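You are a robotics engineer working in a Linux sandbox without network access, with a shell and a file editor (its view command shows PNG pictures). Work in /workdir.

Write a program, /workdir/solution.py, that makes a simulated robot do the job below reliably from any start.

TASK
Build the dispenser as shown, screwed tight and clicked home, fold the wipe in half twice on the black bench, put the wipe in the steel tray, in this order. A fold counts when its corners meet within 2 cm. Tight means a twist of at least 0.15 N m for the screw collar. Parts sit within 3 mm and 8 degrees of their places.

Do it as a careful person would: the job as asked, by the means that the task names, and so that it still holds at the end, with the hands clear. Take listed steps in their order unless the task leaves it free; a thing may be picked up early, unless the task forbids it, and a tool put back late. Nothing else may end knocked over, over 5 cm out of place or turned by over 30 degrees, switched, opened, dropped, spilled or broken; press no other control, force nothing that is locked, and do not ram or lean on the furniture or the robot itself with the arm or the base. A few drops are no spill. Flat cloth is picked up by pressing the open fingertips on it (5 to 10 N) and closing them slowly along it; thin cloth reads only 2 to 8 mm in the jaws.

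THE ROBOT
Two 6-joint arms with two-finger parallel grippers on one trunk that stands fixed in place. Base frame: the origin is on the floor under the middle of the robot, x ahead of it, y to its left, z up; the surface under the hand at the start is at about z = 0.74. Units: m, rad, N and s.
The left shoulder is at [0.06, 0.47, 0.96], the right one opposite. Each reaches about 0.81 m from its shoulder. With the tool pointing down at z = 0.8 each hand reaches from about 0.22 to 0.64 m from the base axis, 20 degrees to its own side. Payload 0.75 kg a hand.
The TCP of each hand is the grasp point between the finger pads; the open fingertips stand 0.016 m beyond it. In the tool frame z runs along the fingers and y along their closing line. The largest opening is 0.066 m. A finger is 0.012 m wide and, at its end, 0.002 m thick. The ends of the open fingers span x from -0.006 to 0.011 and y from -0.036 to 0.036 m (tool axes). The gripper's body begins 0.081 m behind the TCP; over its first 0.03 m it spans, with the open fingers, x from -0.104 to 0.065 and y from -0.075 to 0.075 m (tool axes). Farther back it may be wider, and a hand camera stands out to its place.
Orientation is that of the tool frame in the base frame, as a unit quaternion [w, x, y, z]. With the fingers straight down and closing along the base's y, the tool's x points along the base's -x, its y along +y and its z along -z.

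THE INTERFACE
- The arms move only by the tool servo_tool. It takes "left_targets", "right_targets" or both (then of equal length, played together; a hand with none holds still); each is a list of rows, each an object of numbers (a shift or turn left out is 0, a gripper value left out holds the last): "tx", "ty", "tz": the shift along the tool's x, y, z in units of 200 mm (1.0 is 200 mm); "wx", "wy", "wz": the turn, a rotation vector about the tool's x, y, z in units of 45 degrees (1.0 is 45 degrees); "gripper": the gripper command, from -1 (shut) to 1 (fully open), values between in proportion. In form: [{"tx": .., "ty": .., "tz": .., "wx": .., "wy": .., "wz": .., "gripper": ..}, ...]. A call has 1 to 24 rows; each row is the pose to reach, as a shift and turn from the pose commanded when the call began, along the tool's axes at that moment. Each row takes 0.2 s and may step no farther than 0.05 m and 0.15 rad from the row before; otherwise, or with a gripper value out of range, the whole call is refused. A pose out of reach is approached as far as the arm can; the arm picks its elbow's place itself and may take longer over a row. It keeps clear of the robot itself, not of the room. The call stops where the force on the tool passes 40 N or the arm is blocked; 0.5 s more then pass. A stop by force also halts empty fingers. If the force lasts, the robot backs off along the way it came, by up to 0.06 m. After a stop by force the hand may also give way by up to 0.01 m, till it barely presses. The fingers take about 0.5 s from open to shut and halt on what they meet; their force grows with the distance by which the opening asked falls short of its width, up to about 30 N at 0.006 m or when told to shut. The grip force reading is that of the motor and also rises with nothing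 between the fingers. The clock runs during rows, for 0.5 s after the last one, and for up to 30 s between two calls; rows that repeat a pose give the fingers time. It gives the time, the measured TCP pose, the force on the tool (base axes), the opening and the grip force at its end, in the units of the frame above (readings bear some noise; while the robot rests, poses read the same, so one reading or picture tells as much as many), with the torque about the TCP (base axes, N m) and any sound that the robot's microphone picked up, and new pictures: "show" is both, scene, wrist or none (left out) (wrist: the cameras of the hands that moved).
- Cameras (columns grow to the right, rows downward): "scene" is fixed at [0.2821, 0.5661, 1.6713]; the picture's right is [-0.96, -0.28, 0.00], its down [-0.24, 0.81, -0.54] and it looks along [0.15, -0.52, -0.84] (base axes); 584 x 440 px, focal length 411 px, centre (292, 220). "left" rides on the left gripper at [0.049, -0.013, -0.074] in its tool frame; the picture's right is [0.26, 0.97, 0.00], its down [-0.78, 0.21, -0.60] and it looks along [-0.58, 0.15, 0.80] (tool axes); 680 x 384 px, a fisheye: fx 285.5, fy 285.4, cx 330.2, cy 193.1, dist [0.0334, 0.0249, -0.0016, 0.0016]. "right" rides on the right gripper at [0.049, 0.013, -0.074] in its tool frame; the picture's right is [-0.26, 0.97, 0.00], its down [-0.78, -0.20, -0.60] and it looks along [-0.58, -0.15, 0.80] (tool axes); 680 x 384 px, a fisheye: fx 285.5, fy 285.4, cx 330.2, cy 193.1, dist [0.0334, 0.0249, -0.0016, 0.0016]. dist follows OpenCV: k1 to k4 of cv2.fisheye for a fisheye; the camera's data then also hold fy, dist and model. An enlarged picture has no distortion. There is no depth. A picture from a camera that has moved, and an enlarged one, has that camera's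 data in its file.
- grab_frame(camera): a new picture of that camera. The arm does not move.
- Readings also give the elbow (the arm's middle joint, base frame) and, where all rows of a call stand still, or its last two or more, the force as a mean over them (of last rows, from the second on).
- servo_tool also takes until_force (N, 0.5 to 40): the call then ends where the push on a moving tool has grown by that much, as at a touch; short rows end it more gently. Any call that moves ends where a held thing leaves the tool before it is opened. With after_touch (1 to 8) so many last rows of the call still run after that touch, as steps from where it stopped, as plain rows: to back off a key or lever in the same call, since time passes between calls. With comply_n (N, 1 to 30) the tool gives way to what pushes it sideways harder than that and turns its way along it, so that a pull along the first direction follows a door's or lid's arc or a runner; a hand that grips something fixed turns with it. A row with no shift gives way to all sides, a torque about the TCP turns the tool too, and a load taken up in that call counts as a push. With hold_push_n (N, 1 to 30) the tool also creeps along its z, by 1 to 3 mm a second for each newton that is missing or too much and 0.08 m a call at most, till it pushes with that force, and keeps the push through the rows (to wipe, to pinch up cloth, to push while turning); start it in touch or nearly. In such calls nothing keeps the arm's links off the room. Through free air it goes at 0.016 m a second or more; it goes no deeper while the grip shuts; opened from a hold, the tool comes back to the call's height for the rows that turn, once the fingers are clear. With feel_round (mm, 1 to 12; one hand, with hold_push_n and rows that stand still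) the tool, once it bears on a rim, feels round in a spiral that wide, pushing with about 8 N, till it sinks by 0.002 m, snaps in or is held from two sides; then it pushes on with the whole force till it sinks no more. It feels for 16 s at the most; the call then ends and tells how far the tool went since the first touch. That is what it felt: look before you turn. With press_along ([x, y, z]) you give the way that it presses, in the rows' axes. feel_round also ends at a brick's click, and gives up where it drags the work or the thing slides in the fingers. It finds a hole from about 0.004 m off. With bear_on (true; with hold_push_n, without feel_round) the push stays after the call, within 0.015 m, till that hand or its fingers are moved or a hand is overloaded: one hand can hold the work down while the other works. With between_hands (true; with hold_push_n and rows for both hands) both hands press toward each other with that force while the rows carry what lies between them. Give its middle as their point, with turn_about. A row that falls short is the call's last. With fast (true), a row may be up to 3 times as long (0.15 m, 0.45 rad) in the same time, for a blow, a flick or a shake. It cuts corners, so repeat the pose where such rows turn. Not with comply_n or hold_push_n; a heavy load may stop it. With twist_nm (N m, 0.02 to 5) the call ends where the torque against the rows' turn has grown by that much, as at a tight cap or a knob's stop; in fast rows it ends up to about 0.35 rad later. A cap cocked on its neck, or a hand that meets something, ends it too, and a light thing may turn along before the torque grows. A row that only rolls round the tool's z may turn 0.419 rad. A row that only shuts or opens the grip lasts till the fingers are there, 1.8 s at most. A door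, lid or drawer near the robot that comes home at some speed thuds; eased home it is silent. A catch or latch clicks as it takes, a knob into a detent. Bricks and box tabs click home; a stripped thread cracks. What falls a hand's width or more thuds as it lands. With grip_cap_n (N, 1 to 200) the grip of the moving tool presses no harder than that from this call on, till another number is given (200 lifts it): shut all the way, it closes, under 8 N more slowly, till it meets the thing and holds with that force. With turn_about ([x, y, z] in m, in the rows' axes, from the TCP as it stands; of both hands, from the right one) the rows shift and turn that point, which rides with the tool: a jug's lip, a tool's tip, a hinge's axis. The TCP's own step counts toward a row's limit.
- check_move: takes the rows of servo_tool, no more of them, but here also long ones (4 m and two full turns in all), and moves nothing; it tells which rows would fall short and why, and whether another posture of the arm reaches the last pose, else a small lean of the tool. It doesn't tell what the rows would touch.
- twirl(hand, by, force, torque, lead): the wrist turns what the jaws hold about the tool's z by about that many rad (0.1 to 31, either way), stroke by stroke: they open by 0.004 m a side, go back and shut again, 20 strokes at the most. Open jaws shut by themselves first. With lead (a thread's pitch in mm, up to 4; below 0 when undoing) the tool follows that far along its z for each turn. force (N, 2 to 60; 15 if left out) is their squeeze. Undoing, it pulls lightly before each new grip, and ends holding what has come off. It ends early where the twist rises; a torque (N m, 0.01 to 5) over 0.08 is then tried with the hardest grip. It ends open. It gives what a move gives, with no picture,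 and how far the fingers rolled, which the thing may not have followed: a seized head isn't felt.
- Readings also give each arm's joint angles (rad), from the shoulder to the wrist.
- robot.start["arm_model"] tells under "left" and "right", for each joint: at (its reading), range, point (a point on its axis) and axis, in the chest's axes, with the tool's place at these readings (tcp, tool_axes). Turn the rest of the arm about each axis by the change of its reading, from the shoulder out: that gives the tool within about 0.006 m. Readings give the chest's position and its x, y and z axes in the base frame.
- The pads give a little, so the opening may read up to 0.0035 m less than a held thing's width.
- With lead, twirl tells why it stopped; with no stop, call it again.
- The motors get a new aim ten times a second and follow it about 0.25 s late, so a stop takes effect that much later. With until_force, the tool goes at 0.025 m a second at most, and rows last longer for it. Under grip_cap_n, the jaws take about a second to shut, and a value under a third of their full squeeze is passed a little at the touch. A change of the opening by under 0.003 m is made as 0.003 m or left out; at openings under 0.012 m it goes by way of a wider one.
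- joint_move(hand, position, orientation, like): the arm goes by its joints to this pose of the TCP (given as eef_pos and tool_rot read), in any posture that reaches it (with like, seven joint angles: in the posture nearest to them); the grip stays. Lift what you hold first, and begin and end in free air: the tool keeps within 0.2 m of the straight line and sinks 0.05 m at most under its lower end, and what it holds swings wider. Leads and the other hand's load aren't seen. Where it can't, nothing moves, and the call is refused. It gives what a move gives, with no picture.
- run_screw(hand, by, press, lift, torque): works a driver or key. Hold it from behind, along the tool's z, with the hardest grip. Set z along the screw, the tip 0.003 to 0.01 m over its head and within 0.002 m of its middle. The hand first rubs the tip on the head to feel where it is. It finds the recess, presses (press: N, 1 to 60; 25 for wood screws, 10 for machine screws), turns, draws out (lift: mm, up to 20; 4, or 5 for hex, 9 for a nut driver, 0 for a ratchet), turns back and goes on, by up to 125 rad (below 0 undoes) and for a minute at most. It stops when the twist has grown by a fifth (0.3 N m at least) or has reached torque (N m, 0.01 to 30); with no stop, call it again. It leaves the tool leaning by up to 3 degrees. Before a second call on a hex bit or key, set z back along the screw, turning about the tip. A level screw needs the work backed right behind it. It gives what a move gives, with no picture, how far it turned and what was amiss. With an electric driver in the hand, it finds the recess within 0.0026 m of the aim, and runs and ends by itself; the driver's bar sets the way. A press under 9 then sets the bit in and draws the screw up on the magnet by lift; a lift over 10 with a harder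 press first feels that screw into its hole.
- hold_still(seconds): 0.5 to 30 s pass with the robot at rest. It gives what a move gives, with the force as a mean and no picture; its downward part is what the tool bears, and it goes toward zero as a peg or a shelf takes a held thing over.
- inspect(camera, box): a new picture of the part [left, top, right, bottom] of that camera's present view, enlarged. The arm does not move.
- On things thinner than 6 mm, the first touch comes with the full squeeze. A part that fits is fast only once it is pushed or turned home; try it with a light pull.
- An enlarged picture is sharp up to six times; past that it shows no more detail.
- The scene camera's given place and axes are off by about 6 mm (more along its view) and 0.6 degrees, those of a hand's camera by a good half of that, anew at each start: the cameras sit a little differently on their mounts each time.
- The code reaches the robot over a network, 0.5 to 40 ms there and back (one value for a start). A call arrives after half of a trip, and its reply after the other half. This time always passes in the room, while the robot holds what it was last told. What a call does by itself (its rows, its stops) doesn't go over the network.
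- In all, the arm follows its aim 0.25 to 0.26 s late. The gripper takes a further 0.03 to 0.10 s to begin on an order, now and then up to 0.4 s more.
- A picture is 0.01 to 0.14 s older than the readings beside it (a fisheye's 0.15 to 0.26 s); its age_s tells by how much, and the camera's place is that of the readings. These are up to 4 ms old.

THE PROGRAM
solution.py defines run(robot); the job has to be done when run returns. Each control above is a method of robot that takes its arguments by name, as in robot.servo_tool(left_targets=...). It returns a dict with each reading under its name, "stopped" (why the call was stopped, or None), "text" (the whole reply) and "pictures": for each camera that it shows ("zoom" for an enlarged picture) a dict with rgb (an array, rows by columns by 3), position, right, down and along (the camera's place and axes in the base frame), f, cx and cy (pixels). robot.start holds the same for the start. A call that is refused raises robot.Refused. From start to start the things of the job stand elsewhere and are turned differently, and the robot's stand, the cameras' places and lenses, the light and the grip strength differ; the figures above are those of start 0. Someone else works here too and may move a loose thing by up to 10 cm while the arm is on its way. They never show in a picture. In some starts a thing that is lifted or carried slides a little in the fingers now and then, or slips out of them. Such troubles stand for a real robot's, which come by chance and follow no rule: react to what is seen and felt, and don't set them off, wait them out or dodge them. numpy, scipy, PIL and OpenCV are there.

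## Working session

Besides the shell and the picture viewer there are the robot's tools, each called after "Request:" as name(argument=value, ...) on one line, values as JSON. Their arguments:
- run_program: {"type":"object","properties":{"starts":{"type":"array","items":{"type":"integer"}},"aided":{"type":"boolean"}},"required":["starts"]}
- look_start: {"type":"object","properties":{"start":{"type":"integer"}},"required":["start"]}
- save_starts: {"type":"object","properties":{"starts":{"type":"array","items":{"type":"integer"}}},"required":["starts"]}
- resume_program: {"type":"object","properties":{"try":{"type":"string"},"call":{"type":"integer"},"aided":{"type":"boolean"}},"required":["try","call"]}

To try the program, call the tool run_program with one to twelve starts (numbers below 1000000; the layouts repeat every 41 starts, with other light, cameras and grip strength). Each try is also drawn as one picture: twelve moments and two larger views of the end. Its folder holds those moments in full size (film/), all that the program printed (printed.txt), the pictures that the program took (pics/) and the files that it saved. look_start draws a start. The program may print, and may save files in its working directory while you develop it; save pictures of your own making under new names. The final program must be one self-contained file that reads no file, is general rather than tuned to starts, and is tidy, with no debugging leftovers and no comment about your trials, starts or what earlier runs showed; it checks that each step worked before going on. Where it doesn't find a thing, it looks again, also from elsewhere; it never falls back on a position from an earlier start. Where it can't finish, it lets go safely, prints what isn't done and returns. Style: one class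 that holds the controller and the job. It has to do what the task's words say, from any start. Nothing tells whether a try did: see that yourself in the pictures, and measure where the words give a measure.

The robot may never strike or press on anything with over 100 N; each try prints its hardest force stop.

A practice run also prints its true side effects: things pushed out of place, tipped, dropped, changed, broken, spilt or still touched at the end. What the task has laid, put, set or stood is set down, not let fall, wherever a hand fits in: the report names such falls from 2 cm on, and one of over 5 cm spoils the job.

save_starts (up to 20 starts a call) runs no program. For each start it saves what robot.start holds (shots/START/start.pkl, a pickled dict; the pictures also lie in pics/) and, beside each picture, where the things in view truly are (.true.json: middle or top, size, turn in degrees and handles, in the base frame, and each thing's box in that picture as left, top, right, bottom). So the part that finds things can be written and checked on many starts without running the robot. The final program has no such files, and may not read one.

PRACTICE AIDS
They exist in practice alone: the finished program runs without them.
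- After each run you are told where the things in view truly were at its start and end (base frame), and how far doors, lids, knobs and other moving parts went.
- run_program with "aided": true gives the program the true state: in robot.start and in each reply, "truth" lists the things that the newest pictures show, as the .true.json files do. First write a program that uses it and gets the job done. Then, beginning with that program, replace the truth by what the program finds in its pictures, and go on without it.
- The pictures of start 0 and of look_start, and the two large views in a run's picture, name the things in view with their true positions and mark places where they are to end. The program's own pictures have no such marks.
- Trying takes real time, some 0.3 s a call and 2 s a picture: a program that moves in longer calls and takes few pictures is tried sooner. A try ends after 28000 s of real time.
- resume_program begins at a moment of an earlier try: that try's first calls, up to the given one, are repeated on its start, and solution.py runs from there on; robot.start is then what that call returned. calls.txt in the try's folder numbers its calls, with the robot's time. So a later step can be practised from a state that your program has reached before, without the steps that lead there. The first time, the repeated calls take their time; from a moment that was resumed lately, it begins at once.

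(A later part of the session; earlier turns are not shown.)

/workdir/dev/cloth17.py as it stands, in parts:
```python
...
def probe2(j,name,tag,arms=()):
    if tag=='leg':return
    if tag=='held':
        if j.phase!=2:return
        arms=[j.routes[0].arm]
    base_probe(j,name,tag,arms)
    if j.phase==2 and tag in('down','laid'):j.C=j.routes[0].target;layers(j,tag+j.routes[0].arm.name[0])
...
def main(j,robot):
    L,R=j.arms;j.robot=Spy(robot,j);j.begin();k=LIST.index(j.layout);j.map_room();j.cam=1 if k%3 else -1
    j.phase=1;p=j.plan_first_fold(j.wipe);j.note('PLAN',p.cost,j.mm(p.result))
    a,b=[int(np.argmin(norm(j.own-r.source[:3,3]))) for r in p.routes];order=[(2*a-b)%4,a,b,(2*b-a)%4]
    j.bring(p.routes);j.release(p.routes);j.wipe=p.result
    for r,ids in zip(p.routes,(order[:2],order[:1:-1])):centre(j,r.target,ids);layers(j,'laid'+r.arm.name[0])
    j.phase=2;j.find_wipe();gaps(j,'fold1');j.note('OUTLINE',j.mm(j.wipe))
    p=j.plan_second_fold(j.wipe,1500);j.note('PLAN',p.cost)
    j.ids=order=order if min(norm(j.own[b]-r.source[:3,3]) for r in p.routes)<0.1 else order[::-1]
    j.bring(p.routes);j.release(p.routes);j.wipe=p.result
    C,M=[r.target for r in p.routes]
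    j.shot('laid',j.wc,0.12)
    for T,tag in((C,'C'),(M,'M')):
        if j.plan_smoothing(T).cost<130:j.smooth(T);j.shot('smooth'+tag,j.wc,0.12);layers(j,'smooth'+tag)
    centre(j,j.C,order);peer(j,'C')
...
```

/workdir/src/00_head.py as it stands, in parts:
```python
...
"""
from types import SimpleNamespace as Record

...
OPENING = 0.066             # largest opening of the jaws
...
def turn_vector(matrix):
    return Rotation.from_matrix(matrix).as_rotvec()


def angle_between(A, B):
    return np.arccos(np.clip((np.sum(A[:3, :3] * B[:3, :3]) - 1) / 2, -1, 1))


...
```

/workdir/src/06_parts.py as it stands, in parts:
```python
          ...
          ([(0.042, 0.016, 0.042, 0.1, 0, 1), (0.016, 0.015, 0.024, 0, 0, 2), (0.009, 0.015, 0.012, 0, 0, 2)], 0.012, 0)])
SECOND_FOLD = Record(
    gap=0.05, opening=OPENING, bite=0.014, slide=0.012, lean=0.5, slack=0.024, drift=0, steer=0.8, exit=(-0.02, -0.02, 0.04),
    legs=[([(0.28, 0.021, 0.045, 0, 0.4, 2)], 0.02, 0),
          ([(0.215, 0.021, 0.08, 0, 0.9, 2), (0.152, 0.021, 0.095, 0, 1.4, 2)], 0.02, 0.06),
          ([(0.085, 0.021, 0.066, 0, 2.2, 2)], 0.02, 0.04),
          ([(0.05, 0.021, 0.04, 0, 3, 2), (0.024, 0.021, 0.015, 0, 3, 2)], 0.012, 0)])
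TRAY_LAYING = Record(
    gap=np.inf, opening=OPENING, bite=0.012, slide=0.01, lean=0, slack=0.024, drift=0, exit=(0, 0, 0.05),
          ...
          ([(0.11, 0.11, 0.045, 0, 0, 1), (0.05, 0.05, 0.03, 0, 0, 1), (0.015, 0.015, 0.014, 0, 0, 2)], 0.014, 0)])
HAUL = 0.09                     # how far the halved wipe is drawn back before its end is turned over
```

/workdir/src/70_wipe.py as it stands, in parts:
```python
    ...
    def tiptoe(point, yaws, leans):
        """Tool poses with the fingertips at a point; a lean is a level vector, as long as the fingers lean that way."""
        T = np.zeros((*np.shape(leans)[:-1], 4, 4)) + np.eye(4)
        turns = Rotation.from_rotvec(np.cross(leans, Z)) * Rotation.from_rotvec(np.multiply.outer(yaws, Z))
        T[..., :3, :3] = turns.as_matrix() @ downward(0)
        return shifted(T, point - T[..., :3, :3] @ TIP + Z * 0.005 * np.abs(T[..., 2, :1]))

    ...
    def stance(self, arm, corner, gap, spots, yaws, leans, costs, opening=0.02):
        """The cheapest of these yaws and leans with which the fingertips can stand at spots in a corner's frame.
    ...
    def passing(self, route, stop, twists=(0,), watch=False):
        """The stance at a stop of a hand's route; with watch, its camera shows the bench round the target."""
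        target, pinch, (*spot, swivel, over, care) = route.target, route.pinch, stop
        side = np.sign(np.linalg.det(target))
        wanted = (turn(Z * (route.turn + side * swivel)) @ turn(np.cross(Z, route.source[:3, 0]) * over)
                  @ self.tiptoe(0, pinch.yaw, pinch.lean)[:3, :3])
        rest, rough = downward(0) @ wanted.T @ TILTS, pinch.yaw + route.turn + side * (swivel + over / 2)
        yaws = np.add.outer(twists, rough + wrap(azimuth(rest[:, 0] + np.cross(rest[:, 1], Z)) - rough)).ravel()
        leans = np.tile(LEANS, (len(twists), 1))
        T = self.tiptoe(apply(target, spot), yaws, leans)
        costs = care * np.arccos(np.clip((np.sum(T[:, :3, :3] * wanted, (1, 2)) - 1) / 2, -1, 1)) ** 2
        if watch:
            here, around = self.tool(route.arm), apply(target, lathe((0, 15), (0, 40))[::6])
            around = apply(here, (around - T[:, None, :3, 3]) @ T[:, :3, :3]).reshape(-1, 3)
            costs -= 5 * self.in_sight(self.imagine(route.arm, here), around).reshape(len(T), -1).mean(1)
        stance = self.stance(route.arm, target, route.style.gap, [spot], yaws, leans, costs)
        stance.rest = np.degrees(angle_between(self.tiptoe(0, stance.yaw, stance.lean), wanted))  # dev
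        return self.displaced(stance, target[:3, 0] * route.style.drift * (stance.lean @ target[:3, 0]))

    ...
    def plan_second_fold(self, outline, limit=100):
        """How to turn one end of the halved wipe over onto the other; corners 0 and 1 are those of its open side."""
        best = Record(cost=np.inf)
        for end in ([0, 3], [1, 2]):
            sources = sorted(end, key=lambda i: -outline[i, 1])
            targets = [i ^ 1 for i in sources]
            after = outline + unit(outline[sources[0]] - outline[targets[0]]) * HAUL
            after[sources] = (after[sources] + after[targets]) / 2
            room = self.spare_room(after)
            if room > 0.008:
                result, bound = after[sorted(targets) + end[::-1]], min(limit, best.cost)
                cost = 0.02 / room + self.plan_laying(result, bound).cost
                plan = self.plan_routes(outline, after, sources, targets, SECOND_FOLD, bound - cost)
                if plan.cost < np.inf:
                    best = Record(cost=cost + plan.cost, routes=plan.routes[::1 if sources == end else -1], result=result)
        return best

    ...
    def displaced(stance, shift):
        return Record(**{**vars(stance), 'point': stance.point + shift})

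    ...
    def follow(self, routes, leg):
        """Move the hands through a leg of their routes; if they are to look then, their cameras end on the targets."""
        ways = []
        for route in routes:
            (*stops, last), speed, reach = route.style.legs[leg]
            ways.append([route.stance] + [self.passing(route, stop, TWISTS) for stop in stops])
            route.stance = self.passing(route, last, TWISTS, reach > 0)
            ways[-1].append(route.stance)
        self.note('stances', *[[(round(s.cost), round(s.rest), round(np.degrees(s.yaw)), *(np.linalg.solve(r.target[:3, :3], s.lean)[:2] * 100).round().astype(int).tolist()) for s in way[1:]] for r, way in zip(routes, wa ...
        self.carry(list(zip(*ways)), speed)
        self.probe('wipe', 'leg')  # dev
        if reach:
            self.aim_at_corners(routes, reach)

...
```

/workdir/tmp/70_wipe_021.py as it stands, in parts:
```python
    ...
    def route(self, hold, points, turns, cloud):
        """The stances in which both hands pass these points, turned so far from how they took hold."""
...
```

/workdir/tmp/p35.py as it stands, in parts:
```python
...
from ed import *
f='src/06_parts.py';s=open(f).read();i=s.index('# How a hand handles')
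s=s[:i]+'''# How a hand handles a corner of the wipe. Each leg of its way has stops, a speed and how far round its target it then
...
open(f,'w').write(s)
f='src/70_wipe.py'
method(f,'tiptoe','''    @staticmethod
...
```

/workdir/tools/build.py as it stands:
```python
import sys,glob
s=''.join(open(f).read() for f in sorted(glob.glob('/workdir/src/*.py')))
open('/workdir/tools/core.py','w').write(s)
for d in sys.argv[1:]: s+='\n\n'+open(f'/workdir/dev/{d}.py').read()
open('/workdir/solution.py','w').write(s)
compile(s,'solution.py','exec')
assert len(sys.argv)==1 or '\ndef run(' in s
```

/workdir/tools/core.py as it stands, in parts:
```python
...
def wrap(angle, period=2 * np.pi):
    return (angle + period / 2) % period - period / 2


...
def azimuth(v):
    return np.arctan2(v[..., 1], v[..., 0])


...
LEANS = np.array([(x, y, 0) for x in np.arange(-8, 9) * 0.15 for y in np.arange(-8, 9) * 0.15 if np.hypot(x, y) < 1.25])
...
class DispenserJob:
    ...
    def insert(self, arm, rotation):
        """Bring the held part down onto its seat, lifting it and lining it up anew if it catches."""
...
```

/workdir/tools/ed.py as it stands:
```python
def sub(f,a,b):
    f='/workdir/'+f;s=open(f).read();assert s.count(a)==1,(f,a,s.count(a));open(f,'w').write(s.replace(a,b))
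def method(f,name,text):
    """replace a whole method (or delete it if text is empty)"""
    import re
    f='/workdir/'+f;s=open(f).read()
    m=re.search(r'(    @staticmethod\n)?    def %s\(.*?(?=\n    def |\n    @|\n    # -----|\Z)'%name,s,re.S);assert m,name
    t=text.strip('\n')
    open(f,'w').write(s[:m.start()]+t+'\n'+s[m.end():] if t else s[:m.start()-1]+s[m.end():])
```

```bash
cd /workdir && python - <<'EOF'
import sys;sys.path.insert(0,'tools')
from ed import *
f='src/70_wipe.py'
sub(f,"side * (swivel + over / 2)","side * (swivel + 0.62 * over)")
sub(f,"""        yaws = np.add.outer(twists, rough + wrap(azimuth(rest[:, 0] + np.cross(rest[:, 1], Z)) - rough)).ravel()
        leans = np.tile(LEANS, (len(twists), 1))
""","""        yaws = rough + np.clip(wrap(azimuth(rest[:, 0] + np.cross(rest[:, 1], Z)) - rough), -0.5, 0.5)
        yaws, leans = np.add.outer(twists, yaws).ravel(), np.tile(LEANS, (len(twists), 1))
""")
sub(f,"        if watch:","        costs += 3 * np.repeat(twists, len(LEANS)) ** 2\n        if watch:")
sub('dev/cloth17.py',"j.cam=1 if k%3 else -1","j.cam=0")
EOF
cat > tmp/dr.sh <<'EOF'
export OMP_NUM_THREADS=1 OPENBLAS_NUM_THREADS=1
echo $@ | tr ' ' '\n' | xargs -P2 -I{} python tools/dry.py {} 2>&1 | tail -5
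for s in $@; do echo "== $s"; grep -m1 PLAN tmp/dry/$s/log.txt | cut -d' ' -f3-;  awk '/OUTLINE/{n++} n==1' tmp/dry/$s/log.txt | grep -E "stance|Error|Mishap" | cut -d' ' -f3- | cut -c1-130; done
EOF
python tools/build.py cache util cloth_util spy cloth17 && bash tmp/dr.sh 0 7 5 16
```

```text
== 0
PLAN 26.5569 ((525 125 0) (311 -89 0) (413 -192 0) (628 23 0))
stance left [ 0.354 -0.104  0.74 ] yaw -11.4592 lean 0.7841 cost 205.7961 seen [ 21. -17.   0.]
stance right [ 0.415 -0.17   0.74 ] yaw 90.0000 lean 0.6500 cost 0.4911 seen None
stances ((1 13 -7 11 53)) ((0 5 85 -11 53))
stances ((0 14 9 11 53) (-2 55 2 -11 53)) ((0 5 77 32 53) (-2 63 80 -21 64))
stances ((1 28 46 85 85)) ((5 104 67 -21 42))
stances ((4 77 91 53 74) (5 86 92 42 64)) ((9 119 -45 -53 74) (12 134 -45 -74 53))
== 7
PLAN 26.2416 ((515 128 0) (301 -86 0) (403 -189 0) (617 26 0))
stance left [ 0.333 -0.087  0.74 ] yaw -11.4592 lean 0.5880 cost 1.8149 seen None
stance right [ 0.415 -0.17   0.74 ] yaw 90.0000 lean 0.6500 cost 0.4299 seen None
stances ((0 16 -10 32 53)) ((0 5 85 -11 53))
stances ((0 10 4 32 53) (-2 54 -6 11 53)) ((0 5 77 32 53) (-2 59 85 -11 53))
stances ((1 44 59 64 106)) ((5 113 57 -42 42))
stances ((5 90 65 64 64) (6 98 79 53 53)) ((9 119 -45 -53 74) (12 134 -45 -74 53))
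== 5
PLAN 25.0654 ((590 138 0) (328 -14 0) (401 -139 0) (663 12 0))
stance left [ 0.366 -0.044  0.74 ] yaw -15.0000 lean 0.6500 cost 0.3978 seen [ 18.5 -23.1   0. ]
stance right [ 0.406 -0.122  0.74 ] yaw 86.4592 lean 0.6370 cost 1.0714 seen None
stances ((1 10 -12 10 46)) ((0 8 80 -4 67))
stances ((0 10 -4 50 57) (-2 65 -8 -24 48)) ((0 11 68 29 69) (-2 63 72 -17 59))
stances ((1 39 35 78 76)) ((5 81 -10 -19 93))
stances ((5 87 84 45 78) (6 96 82 38 65)) ((8 105 -49 -32 85) (10 119 -49 -58 70))
== 16
PLAN 23.7447 ((571 161 0) (308 10 0) (381 -116 0) (643 36 0))
stance left [ 0.341 -0.016  0.74 ] yaw -15.0000 lean 0.6000 cost 0.3413 seen [ 13.1 -15.1   0. ]
stance right [ 0.386 -0.102  0.74 ] yaw 86.4592 lean 0.6860 cost 1.2170 seen None
stances ((1 3 -9 -11 41)) ((0 6 80 -4 67))
stances ((0 10 -3 50 57) (-1 68 -9 -24 48)) ((0 8 68 29 69) (-2 61 72 -17 59))
stances ((1 42 35 78 76)) ((4 78 -17 -27 106))
stances ((6 93 121 19 93) (7 97 56 50 57)) ((7 102 -49 -32 85) (9 117 -49 -58 70))
```

```bash
cd /workdir && python - <<'EOF'
import sys;sys.path.insert(0,'tools')
from ed import *
f='src/70_wipe.py'
sub(f,"""        stance.rest = np.degrees(angle_between(self.tiptoe(0, stance.yaw, stance.lean), wanted))  # dev
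        return self.displaced(stance, target[:3, 0] * route.style.drift * (stance.lean @ target[:3, 0]))""",
"""        bend = turn_vector(self.tiptoe(0, stance.yaw, stance.lean)[:3, :3] @ wanted.T)
        stance.rest = np.degrees(np.cross(Z, bend) @ target[:3, :2])  # dev
        return self.displaced(stance, np.cross(Z, bend) * route.style.drift)""")
sub(f,"round(s.rest), round(np.degrees(s.yaw))","'bend', *map(round, s.rest), 'yaw', round(np.degrees(s.yaw))")
sub(f,"""        for end in ([0, 3], [1, 2]):
""","""        for end, haul in product(([0, 3], [1, 2]), HAULS):
""")
sub(f,"* HAUL\n","* haul\n")
sub('src/00_head.py',"from types","from itertools import product\nfrom types")
f='src/06_parts.py'
sub(f,"HAUL = 0.09                     # how far the halved wipe is drawn","HAULS = 0.17, 0.12              # how far the halved wipe may be drawn")
s=open(f).read();a=s.index('SECOND_FOLD');b=s.index('TRAY_LAYING')
s=s[:a]+'''SECOND_FOLD = Record(
    gap=0.053, opening=OPENING, bite=0.014, slide=0.012, lean=0.5, slack=0.024, drift=0.006, steer=0.8, exit=(-0.02, -0.02, 0.04),
    legs=[([(0.215, 0.021, 0.115, 0, 1, 2)], 0.02, 0),
          ([(0.19, 0.021, 0.095, 0, 1, 2), (0.14, 0.02, 0.09, 0, 1.4, 2)], 0.02, 0.06),
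          ([(0.08, 0.019, 0.064, 0, 2.2, 2), (0.044, 0.018, 0.04, 0, 3, 2), (0.017, 0.018, 0.015, 0, 3, 2)], 0.012, 0)])
'''+s[b:]
open(f,'w').write(s)
sub('dev/cloth17.py',"j.cam=0","j.cam=0\n    if k%2:SECOND_FOLD.bite,SECOND_FOLD.slide,SECOND_FOLD.gap=0.016,0.005,0.056")
sub('dev/cloth17.py',"if tag=='leg':return","if tag=='leg' and j.phase!=2:return")
sub('dev/cloth17.py',"        if j.phase!=2:return\n        arms=[j.routes[0].arm]","        return")
EOF
python tools/build.py cache util cloth_util spy cloth17 && time bash tmp/dr.sh 0 7 5 16
```

```text
== 0
PLAN 22.2277 ((525 185 0) (311 -29 0) (413 -132 0) (628 83 0))
stance left [ 0.356 -0.039  0.74 ] yaw -0.0000 lean 0.6500 cost 0.8171 seen [ 23.5 -11.5   0. ]
stance right [ 0.415 -0.11   0.74 ] yaw 90.0000 lean 0.6000 cost 0.7756 seen None
stances ((0 bend -3 -2 yaw 13 42 42)) ((0 bend 2 5 yaw 77 53 53))
stances ((0 bend -3 -2 yaw 13 42 42) (-2 bend -62 8 yaw 10 -21 64)) ((0 bend -3 9 yaw 74 42 64) (-2 bend -64 10 yaw 80 -21 64))
stances ((1 bend -30 -4 yaw 35 95 74) (5 bend -64 -56 yaw 78 74 53) (6 bend -51 -79 yaw 107 42 64)) ((5 bend -56 -35 yaw 13 -11 74
== 7
PLAN 22.4658 ((515 128 0) (301 -86 0) (403 -189 0) (617 26 0))
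stance left [ 0.336 -0.087  0.74 ] yaw -11.4592 lean 0.5880 cost 1.7306 seen None
stance right [ 0.415 -0.167  0.74 ] yaw 90.0000 lean 0.6500 cost 0.3128 seen None
stances ((0 bend -2 0 yaw 4 53 53)) ((0 bend -1 8 yaw 74 42 64))
stances ((0 bend -2 0 yaw 4 53 53) (-2 bend -53 3 yaw -6 11 53)) ((0 bend -1 8 yaw 74 42 64) (-2 bend -58 5 yaw 85 -11 53))
stances ((1 bend -29 -18 yaw 38 95 74) (5 bend -62 -64 yaw 79 64 64) (6 bend -67 -71 yaw 79 53 53)) ((4 bend -59 -34 yaw 22 0 64) 
== 5
PLAN 22.0394 ((546 189 0) (332 -25 0) (435 -128 0) (649 87 0))
stance left [ 0.377 -0.045  0.74 ] yaw 0.0000 lean 0.6500 cost 0.8929 seen [ 24.7 -17.5   0. ]
stance right [ 0.435 -0.11   0.74 ] yaw 90.0000 lean 0.6500 cost 0.5290 seen None
stances ((0 bend -3 -2 yaw 13 42 42)) ((0 bend -1 8 yaw 74 42 64))
stances ((0 bend -3 -2 yaw 13 42 42) (-2 bend -62 8 yaw 10 -21 64)) ((0 bend -7 3 yaw 74 32 53) (-1 bend -68 2 yaw 80 -32 53))
stances ((1 bend -30 -4 yaw 35 95 74) (5 bend -69 -45 yaw 64 85 42) (6 bend -79 -49 yaw 64 64 42)) ((5 bend -59 -34 yaw 22 0 64) (
== 16
PLAN 21.8047 ((527 193 0) (312 -22 0) (415 -124 0) (629 90 0))
stance left [ 0.351 -0.038  0.74 ] yaw 0.0000 lean 0.6500 cost 0.7390 seen [ 18. -11.   0.]
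stance right [ 0.415 -0.11   0.74 ] yaw 90.0000 lean 0.6500 cost 0.6213 seen None
stances ((0 bend -3 -2 yaw 13 42 42)) ((0 bend -1 8 yaw 74 42 64))
stances ((0 bend -3 -2 yaw 13 42 42) (-2 bend -64 -2 yaw 5 -21 42)) ((0 bend -1 8 yaw 74 42 64) (-1 bend -68 2 yaw 80 -32 53))
stances ((1 bend -30 -21 yaw 50 85 64) (5 bend -64 -56 yaw 78 74 53) (6 bend -70 -62 yaw 82 53 53)) ((4 bend -51 -30 yaw 22 11 74)
real	2m5.522s
user	3m59.616s
sys	0m0.820s
```

```bash
cd /workdir && python - <<'EOF'
import sys;sys.path.insert(0,'tools')
from ed import *
f='src/70_wipe.py'
sub(f,"""        bend = turn_vector(self.tiptoe(0, stance.yaw, stance.lean)[:3, :3] @ wanted.T)
        stance.rest = np.degrees(np.cross(Z, bend) @ target[:3, :2])  # dev
        return self.displaced(stance, np.cross(Z, bend) * route.style.drift)""",
"""        bend = np.abs(turn_vector(self.tiptoe(0, stance.yaw, stance.lean)[:3, :3] @ wanted.T) @ target[:3, 1::-1])
        stance.rest = np.degrees(bend)  # dev
        return self.displaced(stance, target[:3, :2] @ bend * route.style.drift)""")
EOF
python tools/build.py cache util cloth_util spy cloth17; for s in 0 7 5 16; do grep stances tmp/dry/$s/log.txt | sed -n 7p | cut -c100-; done;  bash tmp/dr.sh 8 2 | grep -E "PLAN|stance |Err|Mis"; for s in 8 2; do grep stances tmp/dry/$s/log.txt | sed -n 7p | cut -c10-; done
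```

```text
 42 64)) ((5 bend -56 -35 yaw 13 -11 74) (9 bend -40 -84 yaw -45 -42 85) (11 bend -50 -92 yaw -45 -64 64))
 53 53)) ((4 bend -59 -34 yaw 22 0 64) (8 bend -35 -84 yaw -45 -21 85) (10 bend -45 -92 yaw -45 -42 64))
64 42)) ((5 bend -59 -34 yaw 22 0 64) (8 bend -40 -88 yaw -45 -32 74) (10 bend -45 -100 yaw -45 -32 53))
 53 53)) ((4 bend -51 -30 yaw 22 11 74) (7 bend -34 -77 yaw -45 -32 95) (8 bend -40 -88 yaw -45 -32 74))
PLAN 24.8903 ((573 138 0) (310 -13 0) (383 -139 0) (645 13 0))
stance left [ 0.328 -0.021  0.74 ] yaw -15.0000 lean 0.6000 cost 0.4006 seen None
stance right [ 0.386 -0.122  0.74 ] yaw 75.0000 lean 0.8000 cost 1.0626 seen None
PLAN 23.0930 ((610 199 0) (347 48 0) (420 -78 0) (682 74 0))
stance left [0.371 0.038 0.74 ] yaw -15.0000 lean 0.7000 cost 0.3060 seen None
stance right [ 0.427 -0.059  0.74 ] yaw 75.0000 lean 0.9000 cost 0.6597 seen None
tances ((1 bend 28 20 yaw 35 91 68) (5 bend 65 55 yaw 63 71 63) (6 bend 69 66 yaw 70 50 57)) ((3 bend 39 23 yaw 7 22 82) (6 bend 35 72 yaw -51 1 87) (7 bend 34 78 yaw -57 -12 80))
tances ((1 bend 29 24 yaw 35 84 55) (5 bend 24 79 yaw 119 19 93) (6 bend 53 74 yaw 92 25 72)) ((3 bend 37 20 yaw 0 1 87) (6 bend 28 66 yaw -60 -19 93) (7 bend 40 78 yaw -60 -38 65))
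```

Request:
run_program(starts=[0,3,5,9,18,7,8,10,16,4,15,2], aided=true)

```text
start 0: the program ran to its end; ended at 246 s after 124 calls; force stops 0; side effects: none; picture: runs/035_start0/film.png
truly, at the start (base frame, m): dispenser bottle middle [0.59, 0.209, 0.783], turned -68.0 degrees; dispenser pump middle [0.66, 0.358, 0.752], turned 157.0 degrees; travel lock sleeve middle [0.44, 0.381, 0.752], turned -84.0 degrees; screw collar middle [0.506, 0.38, 0.747], turned -166.0 degrees; pump dish middle [0.322, 0.244, 0.75], turned 137.0 degrees; dust cover middle [0.355, 0.378, 0.747], turned -147.0 degrees; wipe middle [0.456, -0.036, 0.74], its own corners [[0.306, 0.127, 0.741], [0.294, -0.175, 0.741], [0.597, -0.193, 0.741], [0.609, 0.11, 0.741]], 100% lying open; black bench top [0.602, 0.0, 0.74], turned -90.0 degrees; tray top [0.46, -0.335, 0.744], turned -90.0 degrees; steel tray middle [0.46, -0.335, 0.751], turned -90.0 degrees; pump stand middle [0.585, 0.39, 0.779], turned -90.0 degrees
truly, at the end (base frame, m): dispenser bottle middle [0.59, 0.209, 0.783], turned -68.0 degrees; dispenser pump middle [0.66, 0.358, 0.752], turned 157.0 degrees; travel lock sleeve middle [0.44, 0.381, 0.752], turned -84.0 degrees; screw collar middle [0.506, 0.38, 0.747], turned -166.0 degrees; pump dish middle [0.322, 0.244, 0.75], turned 137.0 degrees; dust cover middle [0.355, 0.378, 0.747], turned -147.0 degrees; wipe middle [0.448, -0.061, 0.744], its own corners [[0.445, 0.037, 0.742], [0.44, 0.04, 0.745], [0.44, 0.041, 0.747], [0.446, 0.033, 0.741]], 28% lying open; black bench top [0.602, 0.0, 0.74], turned -90.0 degrees; tray top [0.46, -0.335, 0.744], turned -90.0 degrees; steel tray middle [0.46, -0.335, 0.751], turned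 -90.0 degrees; pump stand middle [0.585, 0.39, 0.779], turned -90.0 degrees; dispenser leaflet middle [0.822, 0.181, 0.873], turned -89.0 degrees

start 3: the program ran to its end; ended at 234 s after 112 calls; force stops 0; side effects: none; picture: runs/035_start3/film.png
truly, at the start (base frame, m): dispenser bottle middle [0.486, 0.415, 0.783], turned -89.0 degrees; dispenser pump middle [0.337, 0.498, 0.752], turned -64.0 degrees; travel lock sleeve middle [0.341, 0.177, 0.752], turned 51.0 degrees; screw collar middle [0.372, 0.236, 0.747], turned 82.0 degrees; pump dish middle [0.353, 0.363, 0.75], turned -86.0 degrees; dust cover middle [0.573, 0.193, 0.747], turned -78.0 degrees; wipe middle [0.487, -0.019, 0.74], its own corners [[0.327, 0.135, 0.741], [0.334, -0.167, 0.741], [0.637, -0.167, 0.741], [0.631, 0.136, 0.741]], 100% lying open; black bench top [0.602, 0.0, 0.74], turned -90.0 degrees; tray top [0.46, -0.335, 0.744], turned -90.0 degrees; steel tray middle [0.46, -0.335, 0.751], turned -90.0 degrees; pump stand middle [0.585, 0.39, 0.779], turned -90.0 degrees
truly, at the end (base frame, m): dispenser bottle middle [0.486, 0.415, 0.783], turned -89.0 degrees; dispenser pump middle [0.337, 0.498, 0.752], turned -64.0 degrees; travel lock sleeve middle [0.341, 0.177, 0.752], turned 51.0 degrees; screw collar middle [0.372, 0.236, 0.747], turned 82.0 degrees; pump dish middle [0.353, 0.363, 0.75], turned -86.0 degrees; dust cover middle [0.573, 0.193, 0.747], turned -78.0 degrees; wipe middle [0.405, -0.045, 0.744], its own corners [[0.416, 0.052, 0.742], [0.416, 0.058, 0.743], [0.406, 0.057, 0.751], [0.42, 0.048, 0.741]], 29% lying open; black bench top [0.602, 0.0, 0.74], turned -90.0 degrees; tray top [0.46, -0.335, 0.744], turned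 -90.0 degrees; steel tray middle [0.46, -0.335, 0.751], turned -90.0 degrees; pump stand middle [0.585, 0.39, 0.779], turned -90.0 degrees; dispenser leaflet middle [0.791, 0.067, 0.873], turned -97.0 degrees

start 5: the program ran to its end; ended at 237 s after 125 calls; force stops 0; side effects: none; picture: runs/035_start5/film.png
truly, at the start (base frame, m): dispenser bottle middle [0.329, 0.372, 0.783], turned -122.0 degrees; dispenser pump middle [0.407, 0.229, 0.752], turned 114.0 degrees; travel lock sleeve middle [0.506, 0.435, 0.752], turned -59.0 degrees; screw collar middle [0.55, 0.349, 0.747], turned -7.0 degrees; pump dish middle [0.59, 0.232, 0.75], turned -10.0 degrees; dust cover middle [0.525, 0.525, 0.747], turned 112.0 degrees; wipe middle [0.513, 0.013, 0.74], its own corners [[0.36, 0.174, 0.741], [0.353, -0.129, 0.741], [0.657, -0.141, 0.741], [0.663, 0.161, 0.741]], 100% lying open; black bench top [0.602, 0.05, 0.74], turned -90.0 degrees; tray top [0.46, -0.285, 0.744], turned -90.0 degrees; pump stand middle [0.585, 0.44, 0.779], turned -90.0 degrees; steel tray middle [0.46, -0.285, 0.751], turned -90.0 degrees; dispenser leaflet middle [0.79, 0.221, 0.873], turned -92.0 degrees
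truly, at the end (base frame, m): dispenser bottle middle [0.329, 0.372, 0.783], turned -122.0 degrees; dispenser pump middle [0.407, 0.229, 0.752], turned 114.0 degrees; travel lock sleeve middle [0.506, 0.435, 0.752], turned -59.0 degrees; screw collar middle [0.55, 0.349, 0.747], turned -7.0 degrees; pump dish middle [0.59, 0.232, 0.75], turned -10.0 degrees; dust cover middle [0.525, 0.525, 0.747], turned 112.0 degrees; wipe middle [0.428, -0.029, 0.745], its own corners [[0.451, 0.074, 0.744], [0.457, 0.051, 0.745], [0.429, 0.079, 0.744], [0.448, 0.07, 0.741]], 28% lying open; black bench top [0.602, 0.05, 0.74], turned -90.0 degrees; tray top [0.46, -0.285, 0.744], turned -90.0 degrees; steel tray middle [0.46, -0.285, 0.751], turned -90.0 degrees; dispenser leaflet middle [0.79, 0.221, 0.873], turned -92.0 degrees; pump stand middle [0.585, 0.44, 0.779], turned -90.0 degrees

start 9: the program ran to its end; ended at 237 s after 121 calls; force stops 0; side effects: none; picture: runs/035_start9/film.png
truly, at the start (base frame, m): dispenser bottle middle [0.397, 0.437, 0.783], turned 77.0 degrees; dispenser pump middle [0.647, 0.467, 0.752], turned 177.0 degrees; travel lock sleeve middle [0.374, 0.291, 0.752], turned 113.0 degrees; screw collar middle [0.312, 0.255, 0.747], turned -141.0 degrees; pump dish middle [0.508, 0.481, 0.75], turned 61.0 degrees; dust cover middle [0.586, 0.316, 0.747], turned 7.0 degrees; wipe middle [0.446, 0.039, 0.74], its own corners [[0.303, 0.209, 0.741], [0.277, -0.092, 0.741], [0.579, -0.124, 0.741], [0.606, 0.177, 0.741]], 100% lying open; black bench top [0.602, 0.05, 0.74], turned -90.0 degrees; tray top [0.46, -0.285, 0.744], turned -90.0 degrees; pump stand middle [0.585, 0.44, 0.779], turned -90.0 degrees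; steel tray middle [0.46, -0.285, 0.751], turned -90.0 degrees
truly, at the end (base frame, m): dispenser bottle middle [0.397, 0.437, 0.783], turned 77.0 degrees; dispenser pump middle [0.647, 0.467, 0.752], turned 177.0 degrees; travel lock sleeve middle [0.374, 0.291, 0.752], turned 113.0 degrees; screw collar middle [0.312, 0.255, 0.747], turned -141.0 degrees; pump dish middle [0.508, 0.481, 0.75], turned 61.0 degrees; dust cover middle [0.586, 0.316, 0.747], turned 7.0 degrees; wipe middle [0.41, -0.023, 0.745], its own corners [[0.418, 0.074, 0.742], [0.425, 0.072, 0.755], [0.405, 0.078, 0.741], [0.427, 0.072, 0.741]], 28% lying open; black bench top [0.602, 0.05, 0.74], turned -90.0 degrees; tray top [0.46, -0.285, 0.744], turned -90.0 degrees; steel tray middle [0.46, -0.285, 0.751], turned -90.0 degrees; dispenser leaflet middle [0.771, 0.143, 0.873], turned -78.0 degrees; pump stand middle [0.585, 0.44, 0.779], turned -90.0 degrees

start 18: the program ran to its end; ended at 254 s after 129 calls; force stops 2, the hardest at 40 N; side effects: none; picture: runs/035_start18/film.png
truly, at the start (base frame, m): dispenser bottle middle [0.322, 0.257, 0.783], turned -172.0 degrees; dispenser pump middle [0.417, 0.465, 0.752], turned -24.0 degrees; travel lock sleeve middle [0.468, 0.361, 0.752], turned -152.0 degrees; screw collar middle [0.563, 0.26, 0.747], turned 20.0 degrees; pump dish middle [0.317, 0.403, 0.75], turned -162.0 degrees; dust cover middle [0.545, 0.352, 0.747], turned -69.0 degrees; wipe middle [0.458, 0.003, 0.74], its own corners [[0.298, 0.157, 0.741], [0.304, -0.145, 0.741], [0.608, -0.145, 0.741], [0.602, 0.158, 0.741]], 100% lying open; black bench top [0.552, 0.05, 0.74], turned -90.0 degrees; tray top [0.41, -0.285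, 0.744], turned -90.0 degrees; pump stand middle [0.535, 0.44, 0.779], turned -90.0 degrees; steel tray middle [0.41, -0.285, 0.751], turned -90.0 degrees
truly, at the end (base frame, m): dispenser bottle middle [0.322, 0.257, 0.783], turned -172.0 degrees; dispenser pump middle [0.417, 0.465, 0.752], turned -24.0 degrees; travel lock sleeve middle [0.468, 0.361, 0.752], turned -152.0 degrees; screw collar middle [0.563, 0.26, 0.747], turned 20.0 degrees; pump dish middle [0.317, 0.403, 0.75], turned -162.0 degrees; dust cover middle [0.545, 0.352, 0.747], turned -69.0 degrees; wipe middle [0.39, -0.036, 0.745], its own corners [[0.431, 0.055, 0.741], [0.423, 0.048, 0.75], [0.415, 0.064, 0.749], [0.433, 0.055, 0.741]], 27% lying open; black bench top [0.552, 0.05, 0.74], turned -90.0 degrees; tray top [0.41, -0.285, 0.744], turned -90.0 degrees; steel tray middle [0.41, -0.285, 0.751], turned -90.0 degrees; pump stand middle [0.535, 0.44, 0.779], turned -90.0 degrees; dispenser leaflet middle [0.786, 0.279, 0.873], turned -94.0 degrees

start 7: the program ran to its end; ended at 258 s after 127 calls; force stops 0; side effects: none; picture: runs/035_start7/film.png
truly, at the start (base frame, m): dispenser bottle middle [0.395, 0.34, 0.783], turned 103.0 degrees; dispenser pump middle [0.371, 0.183, 0.752], turned -102.0 degrees; travel lock sleeve middle [0.324, 0.355, 0.752], turned -128.0 degrees; screw collar middle [0.312, 0.417, 0.747], turned -87.0 degrees; pump dish middle [0.549, 0.177, 0.75], turned -178.0 degrees; dust cover middle [0.549, 0.258, 0.747], turned 163.0 degrees; wipe middle [0.426, -0.006, 0.74], its own corners [[0.261, 0.143, 0.741], [0.277, -0.159, 0.741], [0.581, -0.149, 0.741], [0.565, 0.153, 0.741]], 100% lying open; black bench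 top [0.602, 0.0, 0.74], turned -90.0 degrees; tray top [0.46, -0.335, 0.744], turned -90.0 degrees; pump stand middle [0.585, 0.39, 0.779], turned -90.0 degrees; steel tray middle [0.46, -0.335, 0.751], turned -90.0 degrees
truly, at the end (base frame, m): dispenser bottle middle [0.395, 0.34, 0.783], turned 103.0 degrees; dispenser pump middle [0.371, 0.183, 0.752], turned -102.0 degrees; travel lock sleeve middle [0.324, 0.355, 0.752], turned -128.0 degrees; pump dish middle [0.549, 0.177, 0.75], turned -178.0 degrees; dust cover middle [0.549, 0.258, 0.747], turned 163.0 degrees; wipe middle [0.4, -0.083, 0.745], its own corners [[0.422, 0.013, 0.745], [0.415, 0.013, 0.749], [0.42, 0.007, 0.75], [0.424, 0.015, 0.741]], 27% lying open; tray top [0.46, -0.335, 0.744], turned -90.0 degrees; steel tray middle [0.46, -0.335, 0.751], turned -90.0 degrees; dispenser leaflet middle [0.775, 0.124, 0.873], turned -75.0 degrees; pump stand middle [0.585, 0.39, 0.779], turned -90.0 degrees

start 8: the program ran to its end; ended at 262 s after 133 calls; force stops 0; side effects: none; picture: runs/035_start8/film.png
truly, at the start (base frame, m): dispenser bottle middle [0.318, 0.523, 0.783], turned 151.0 degrees; dispenser pump middle [0.603, 0.219, 0.752], turned 102.0 degrees; travel lock sleeve middle [0.605, 0.166, 0.752], turned 161.0 degrees; screw collar middle [0.308, 0.219, 0.747], turned 142.0 degrees; pump dish middle [0.623, 0.351, 0.75], turned -85.0 degrees; dust cover middle [0.41, 0.448, 0.747], turned 9.0 degrees; wipe middle [0.386, 0.023, 0.74], its own corners [[0.211, 0.16, 0.741], [0.248, -0.14, 0.741], [0.551, -0.109, 0.741], [0.513, 0.192, 0.741]], 100% lying open; black bench top [0.552, 0.05, 0.74], turned -90.0 degrees; tray top [0.41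, -0.285, 0.744], turned -90.0 degrees; steel tray middle [0.41, -0.285, 0.751], turned -90.0 degrees; pump stand middle [0.535, 0.44, 0.779], turned -90.0 degrees
truly, at the end (base frame, m): dispenser bottle middle [0.318, 0.523, 0.783], turned 151.0 degrees; dispenser pump middle [0.603, 0.219, 0.752], turned 102.0 degrees; travel lock sleeve middle [0.605, 0.166, 0.752], turned 161.0 degrees; screw collar middle [0.308, 0.219, 0.747], turned 142.0 degrees; pump dish middle [0.623, 0.351, 0.75], turned -85.0 degrees; dust cover middle [0.41, 0.448, 0.747], turned 9.0 degrees; wipe middle [0.416, -0.015, 0.745], its own corners [[0.482, 0.036, 0.75], [0.463, 0.069, 0.746], [0.456, 0.081, 0.744], [0.475, 0.06, 0.741]], 27% lying open; black bench top [0.552, 0.05, 0.74], turned -90.0 degrees; tray top [0.41, -0.285, 0.744], turned -90.0 degrees; steel tray middle [0.41, -0.285, 0.751], turned -90.0 degrees; dispenser leaflet middle [0.79, 0.219, 0.873], turned -90.0 degrees; pump stand middle [0.535, 0.44, 0.779], turned -90.0 degrees

start 10: the program ran to its end; ended at 255 s after 128 calls; force stops 0; side effects: none; picture: runs/035_start10/film.png
truly, at the start (base frame, m): dispenser bottle middle [0.302, 0.476, 0.783], turned 58.0 degrees; dispenser pump middle [0.441, 0.232, 0.752], turned 129.0 degrees; travel lock sleeve middle [0.688, 0.432, 0.752], turned -8.0 degrees; screw collar middle [0.253, 0.224, 0.747], turned -118.0 degrees; pump dish middle [0.345, 0.222, 0.75], turned 172.0 degrees; dust cover middle [0.289, 0.317, 0.747], turned -14.0 degrees; wipe middle [0.459, 0.009, 0.74], its own corners [[0.304, 0.168, 0.741], [0.3, -0.134, 0.741], [0.604, -0.144, 0.741], [0.608, 0.159, 0.741]], 100% lying open; black bench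 top [0.552, 0.05, 0.74], turned -90.0 degrees; tray top [0.41, -0.285, 0.744], turned -90.0 degrees; pump stand middle [0.535, 0.44, 0.779], turned -90.0 degrees; steel tray middle [0.41, -0.285, 0.751], turned -90.0 degrees
truly, at the end (base frame, m): dispenser bottle middle [0.302, 0.476, 0.783], turned 58.0 degrees; dispenser pump middle [0.441, 0.232, 0.752], turned 129.0 degrees; travel lock sleeve middle [0.688, 0.432, 0.752], turned -8.0 degrees; screw collar middle [0.253, 0.224, 0.747], turned -118.0 degrees; pump dish middle [0.345, 0.222, 0.75], turned 172.0 degrees; dust cover middle [0.289, 0.317, 0.747], turned -14.0 degrees; wipe middle [0.405, -0.04, 0.744], its own corners [[0.431, 0.052, 0.741], [0.43, 0.057, 0.743], [0.431, 0.059, 0.747], [0.433, 0.05, 0.741]], 27% lying open; black bench top [0.552, 0.05, 0.74], turned -90.0 degrees; tray top [0.41, -0.285, 0.744], turned -90.0 degrees; steel tray middle [0.41, -0.285, 0.751], turned -90.0 degrees; dispenser leaflet middle [0.747, 0.139, 0.873], turned -75.0 degrees; pump stand middle [0.535, 0.44, 0.779], turned -90.0 degrees

start 16: the program ran to its end; ended at 246 s after 124 calls; force stops 0; side effects: none; picture: runs/035_start16/film.png
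truly, at the start (base frame, m): dispenser bottle middle [0.69, 0.467, 0.783], turned 1.0 degrees; dispenser pump middle [0.349, 0.534, 0.752], turned 19.0 degrees; travel lock sleeve middle [0.596, 0.204, 0.752], turned -46.0 degrees; screw collar middle [0.377, 0.346, 0.747], turned 109.0 degrees; pump dish middle [0.306, 0.214, 0.75], turned -11.0 degrees; dust cover middle [0.674, 0.102, 0.747], turned 24.0 degrees; wipe middle [0.485, -0.025, 0.74], its own corners [[0.328, 0.132, 0.741], [0.329, -0.171, 0.741], [0.633, -0.175, 0.741], [0.631, 0.127, 0.741]], 100% lying open; black bench top [0.602, 0.0, 0.74], turned -90.0 degrees; tray top [0.46, -0.335, 0.744], turned -90.0 degrees; pump stand middle [0.585, 0.39, 0.779], turned -90.0 degrees; steel tray middle [0.46, -0.335, 0.751], turned -90.0 degrees
truly, at the end (base frame, m): dispenser bottle middle [0.69, 0.467, 0.783], turned 1.0 degrees; dispenser pump middle [0.349, 0.534, 0.752], turned 19.0 degrees; travel lock sleeve middle [0.596, 0.204, 0.752], turned -46.0 degrees; screw collar middle [0.377, 0.346, 0.747], turned 109.0 degrees; pump dish middle [0.306, 0.214, 0.75], turned -11.0 degrees; dust cover middle [0.674, 0.102, 0.747], turned 24.0 degrees; wipe middle [0.389, 0.024, 0.745], its own corners [[0.375, 0.107, 0.746], [0.339, 0.125, 0.752], [0.336, 0.063, 0.779], [0.382, 0.103, 0.741]], 31% lying open; black bench top [0.602, 0.0, 0.74], turned -90.0 degrees; tray top [0.46, -0.335, 0.744], turned -90.0 degrees; steel tray middle [0.46, -0.335, 0.751], turned -90.0 degrees; pump stand middle [0.585, 0.39, 0.779], turned -90.0 degrees

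start 4: the program ran to its end; ended at 250 s after 129 calls; force stops 0; side effects: none; picture: runs/035_start4/film.png
truly, at the start (base frame, m): dispenser bottle middle [0.492, 0.53, 0.783], turned 21.0 degrees; dispenser pump middle [0.382, 0.297, 0.752], turned -46.0 degrees; travel lock sleeve middle [0.38, 0.53, 0.752], turned 78.0 degrees; screw collar middle [0.569, 0.282, 0.747], turned 9.0 degrees; pump dish middle [0.301, 0.178, 0.75], turned -119.0 degrees; dust cover middle [0.444, 0.419, 0.747], turned -100.0 degrees; wipe middle [0.448, -0.021, 0.74], its own corners [[0.285, 0.129, 0.741], [0.298, -0.173, 0.741], [0.601, -0.166, 0.741], [0.589, 0.137, 0.741]], 100% lying open; black bench top [0.552, 0.0, 0.74], turned -90.0 degrees; tray top [0.41, -0.335, 0.744], turned -90.0 degrees; pump stand middle [0.535, 0.39, 0.779], turned -90.0 degrees; steel tray middle [0.41, -0.335, 0.751], turned -90.0 degrees
truly, at the end (base frame, m): dispenser bottle middle [0.492, 0.53, 0.783], turned 21.0 degrees; dispenser pump middle [0.382, 0.297, 0.752], turned -46.0 degrees; travel lock sleeve middle [0.38, 0.53, 0.752], turned 78.0 degrees; screw collar middle [0.569, 0.282, 0.747], turned 9.0 degrees; pump dish middle [0.301, 0.178, 0.75], turned -119.0 degrees; dust cover middle [0.444, 0.419, 0.747], turned -100.0 degrees; wipe middle [0.408, 0.024, 0.744], its own corners [[0.439, 0.116, 0.741], [0.447, 0.112, 0.745], [0.44, 0.122, 0.756], [0.439, 0.11, 0.741]], 28% lying open; tray top [0.41, -0.335, 0.744], turned -90.0 degrees; pump stand middle [0.535, 0.39, 0.779], turned -90.0 degrees; steel tray middle [0.41, -0.335, 0.751], turned -90.0 degrees; dispenser leaflet middle [0.778, 0.181, 0.873], turned -84.0 degrees

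start 15: the program ran to its end; ended at 244 s after 120 calls; force stops 0; side effects: none; picture: runs/035_start15/film.png
truly, at the start (base frame, m): dispenser bottle middle [0.579, 0.497, 0.783], turned 72.0 degrees; dispenser pump middle [0.358, 0.175, 0.752], turned -93.0 degrees; travel lock sleeve middle [0.395, 0.313, 0.752], turned 155.0 degrees; screw collar middle [0.314, 0.348, 0.747], turned 137.0 degrees; pump dish middle [0.576, 0.187, 0.75], turned -76.0 degrees; dust cover middle [0.688, 0.386, 0.747], turned -114.0 degrees; wipe middle [0.466, -0.054, 0.74], its own corners [[0.3, 0.093, 0.741], [0.319, -0.209, 0.741], [0.622, -0.195, 0.741], [0.603, 0.107, 0.741]], 100% lying open; black bench top [0.602, 0.0, 0.74], turned -90.0 degrees; steel tray middle [0.46, -0.335, 0.751], turned -90.0 degrees; pump stand middle [0.585, 0.39, 0.779], turned -90.0 degrees
truly, at the end (base frame, m): dispenser bottle middle [0.579, 0.497, 0.783], turned 72.0 degrees; dispenser pump middle [0.358, 0.175, 0.752], turned -93.0 degrees; travel lock sleeve middle [0.395, 0.313, 0.752], turned 155.0 degrees; screw collar middle [0.314, 0.348, 0.747], turned 137.0 degrees; pump dish middle [0.576, 0.187, 0.75], turned -76.0 degrees; dust cover middle [0.688, 0.386, 0.747], turned -114.0 degrees; wipe middle [0.42, -0.091, 0.744], its own corners [[0.431, 0.005, 0.742], [0.435, 0.002, 0.752], [0.42, 0.014, 0.746], [0.431, 0.01, 0.741]], 28% lying open; black bench top [0.602, 0.0, 0.74], turned -90.0 degrees; tray top [0.46, -0.335, 0.744], turned -90.0 degrees; steel tray middle [0.46, -0.335, 0.751], turned -90.0 degrees; dispenser leaflet middle [0.8, 0.03, 0.873], turned -102.0 degrees; pump stand middle [0.585, 0.39, 0.779], turned -90.0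 degrees

start 2: the program ran to its end; ended at 241 s after 115 calls; force stops 0; side effects: ck dish on the floor; picture: runs/035_start2/film.png
truly, at the start (base frame, m): dispenser bottle middle [0.442, 0.377, 0.783], turned 32.0 degrees; dispenser pump middle [0.581, 0.506, 0.752], turned 17.0 degrees; travel lock sleeve middle [0.431, 0.303, 0.752], turned -151.0 degrees; screw collar middle [0.703, 0.188, 0.747], turned -161.0 degrees; pump dish middle [0.419, 0.2, 0.75], turned -87.0 degrees; dust cover middle [0.746, 0.503, 0.747], turned 3.0 degrees; wipe middle [0.5, -0.026, 0.74], its own corners [[0.323, 0.108, 0.741], [0.365, -0.192, 0.741], [0.667, -0.155, 0.741], [0.625, 0.145, 0.741]], 100% lying open; black bench top [0.652, 0.0, 0.74], turned -90.0 degrees; tray top [0.51, -0.335, 0.744], turned -90.0 degrees; pump stand middle [0.635, 0.39, 0.779], turned -90.0 degrees
truly, at the end (base frame, m): dispenser bottle middle [0.442, 0.377, 0.783], turned 32.0 degrees; dispenser pump middle [0.581, 0.506, 0.752], turned 17.0 degrees; travel lock sleeve middle [0.431, 0.303, 0.752], turned -151.0 degrees; screw collar middle [0.703, 0.188, 0.747], turned -161.0 degrees; pump dish middle [-0.07, 0.245, 0.01], turned -30.0 degrees; dust cover middle [0.746, 0.503, 0.747], turned 3.0 degrees; wipe middle [0.434, 0.005, 0.744], its own corners [[0.487, 0.073, 0.75], [0.449, 0.1, 0.751], [0.453, 0.095, 0.749], [0.468, 0.103, 0.741]], 27% lying open; black bench top [0.652, 0.0, 0.74], turned -90.0 degrees; tray top [0.51, -0.335, 0.744], turned -90.0 degrees; pump stand middle [0.635, 0.39, 0.779], turned -90.0 degrees; steel tray middle [0.51, -0.335, 0.751], turned -90.0 degrees; dispenser leaflet middle [0.866, 0.173, 0.873], turned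 -87.0 degrees
```

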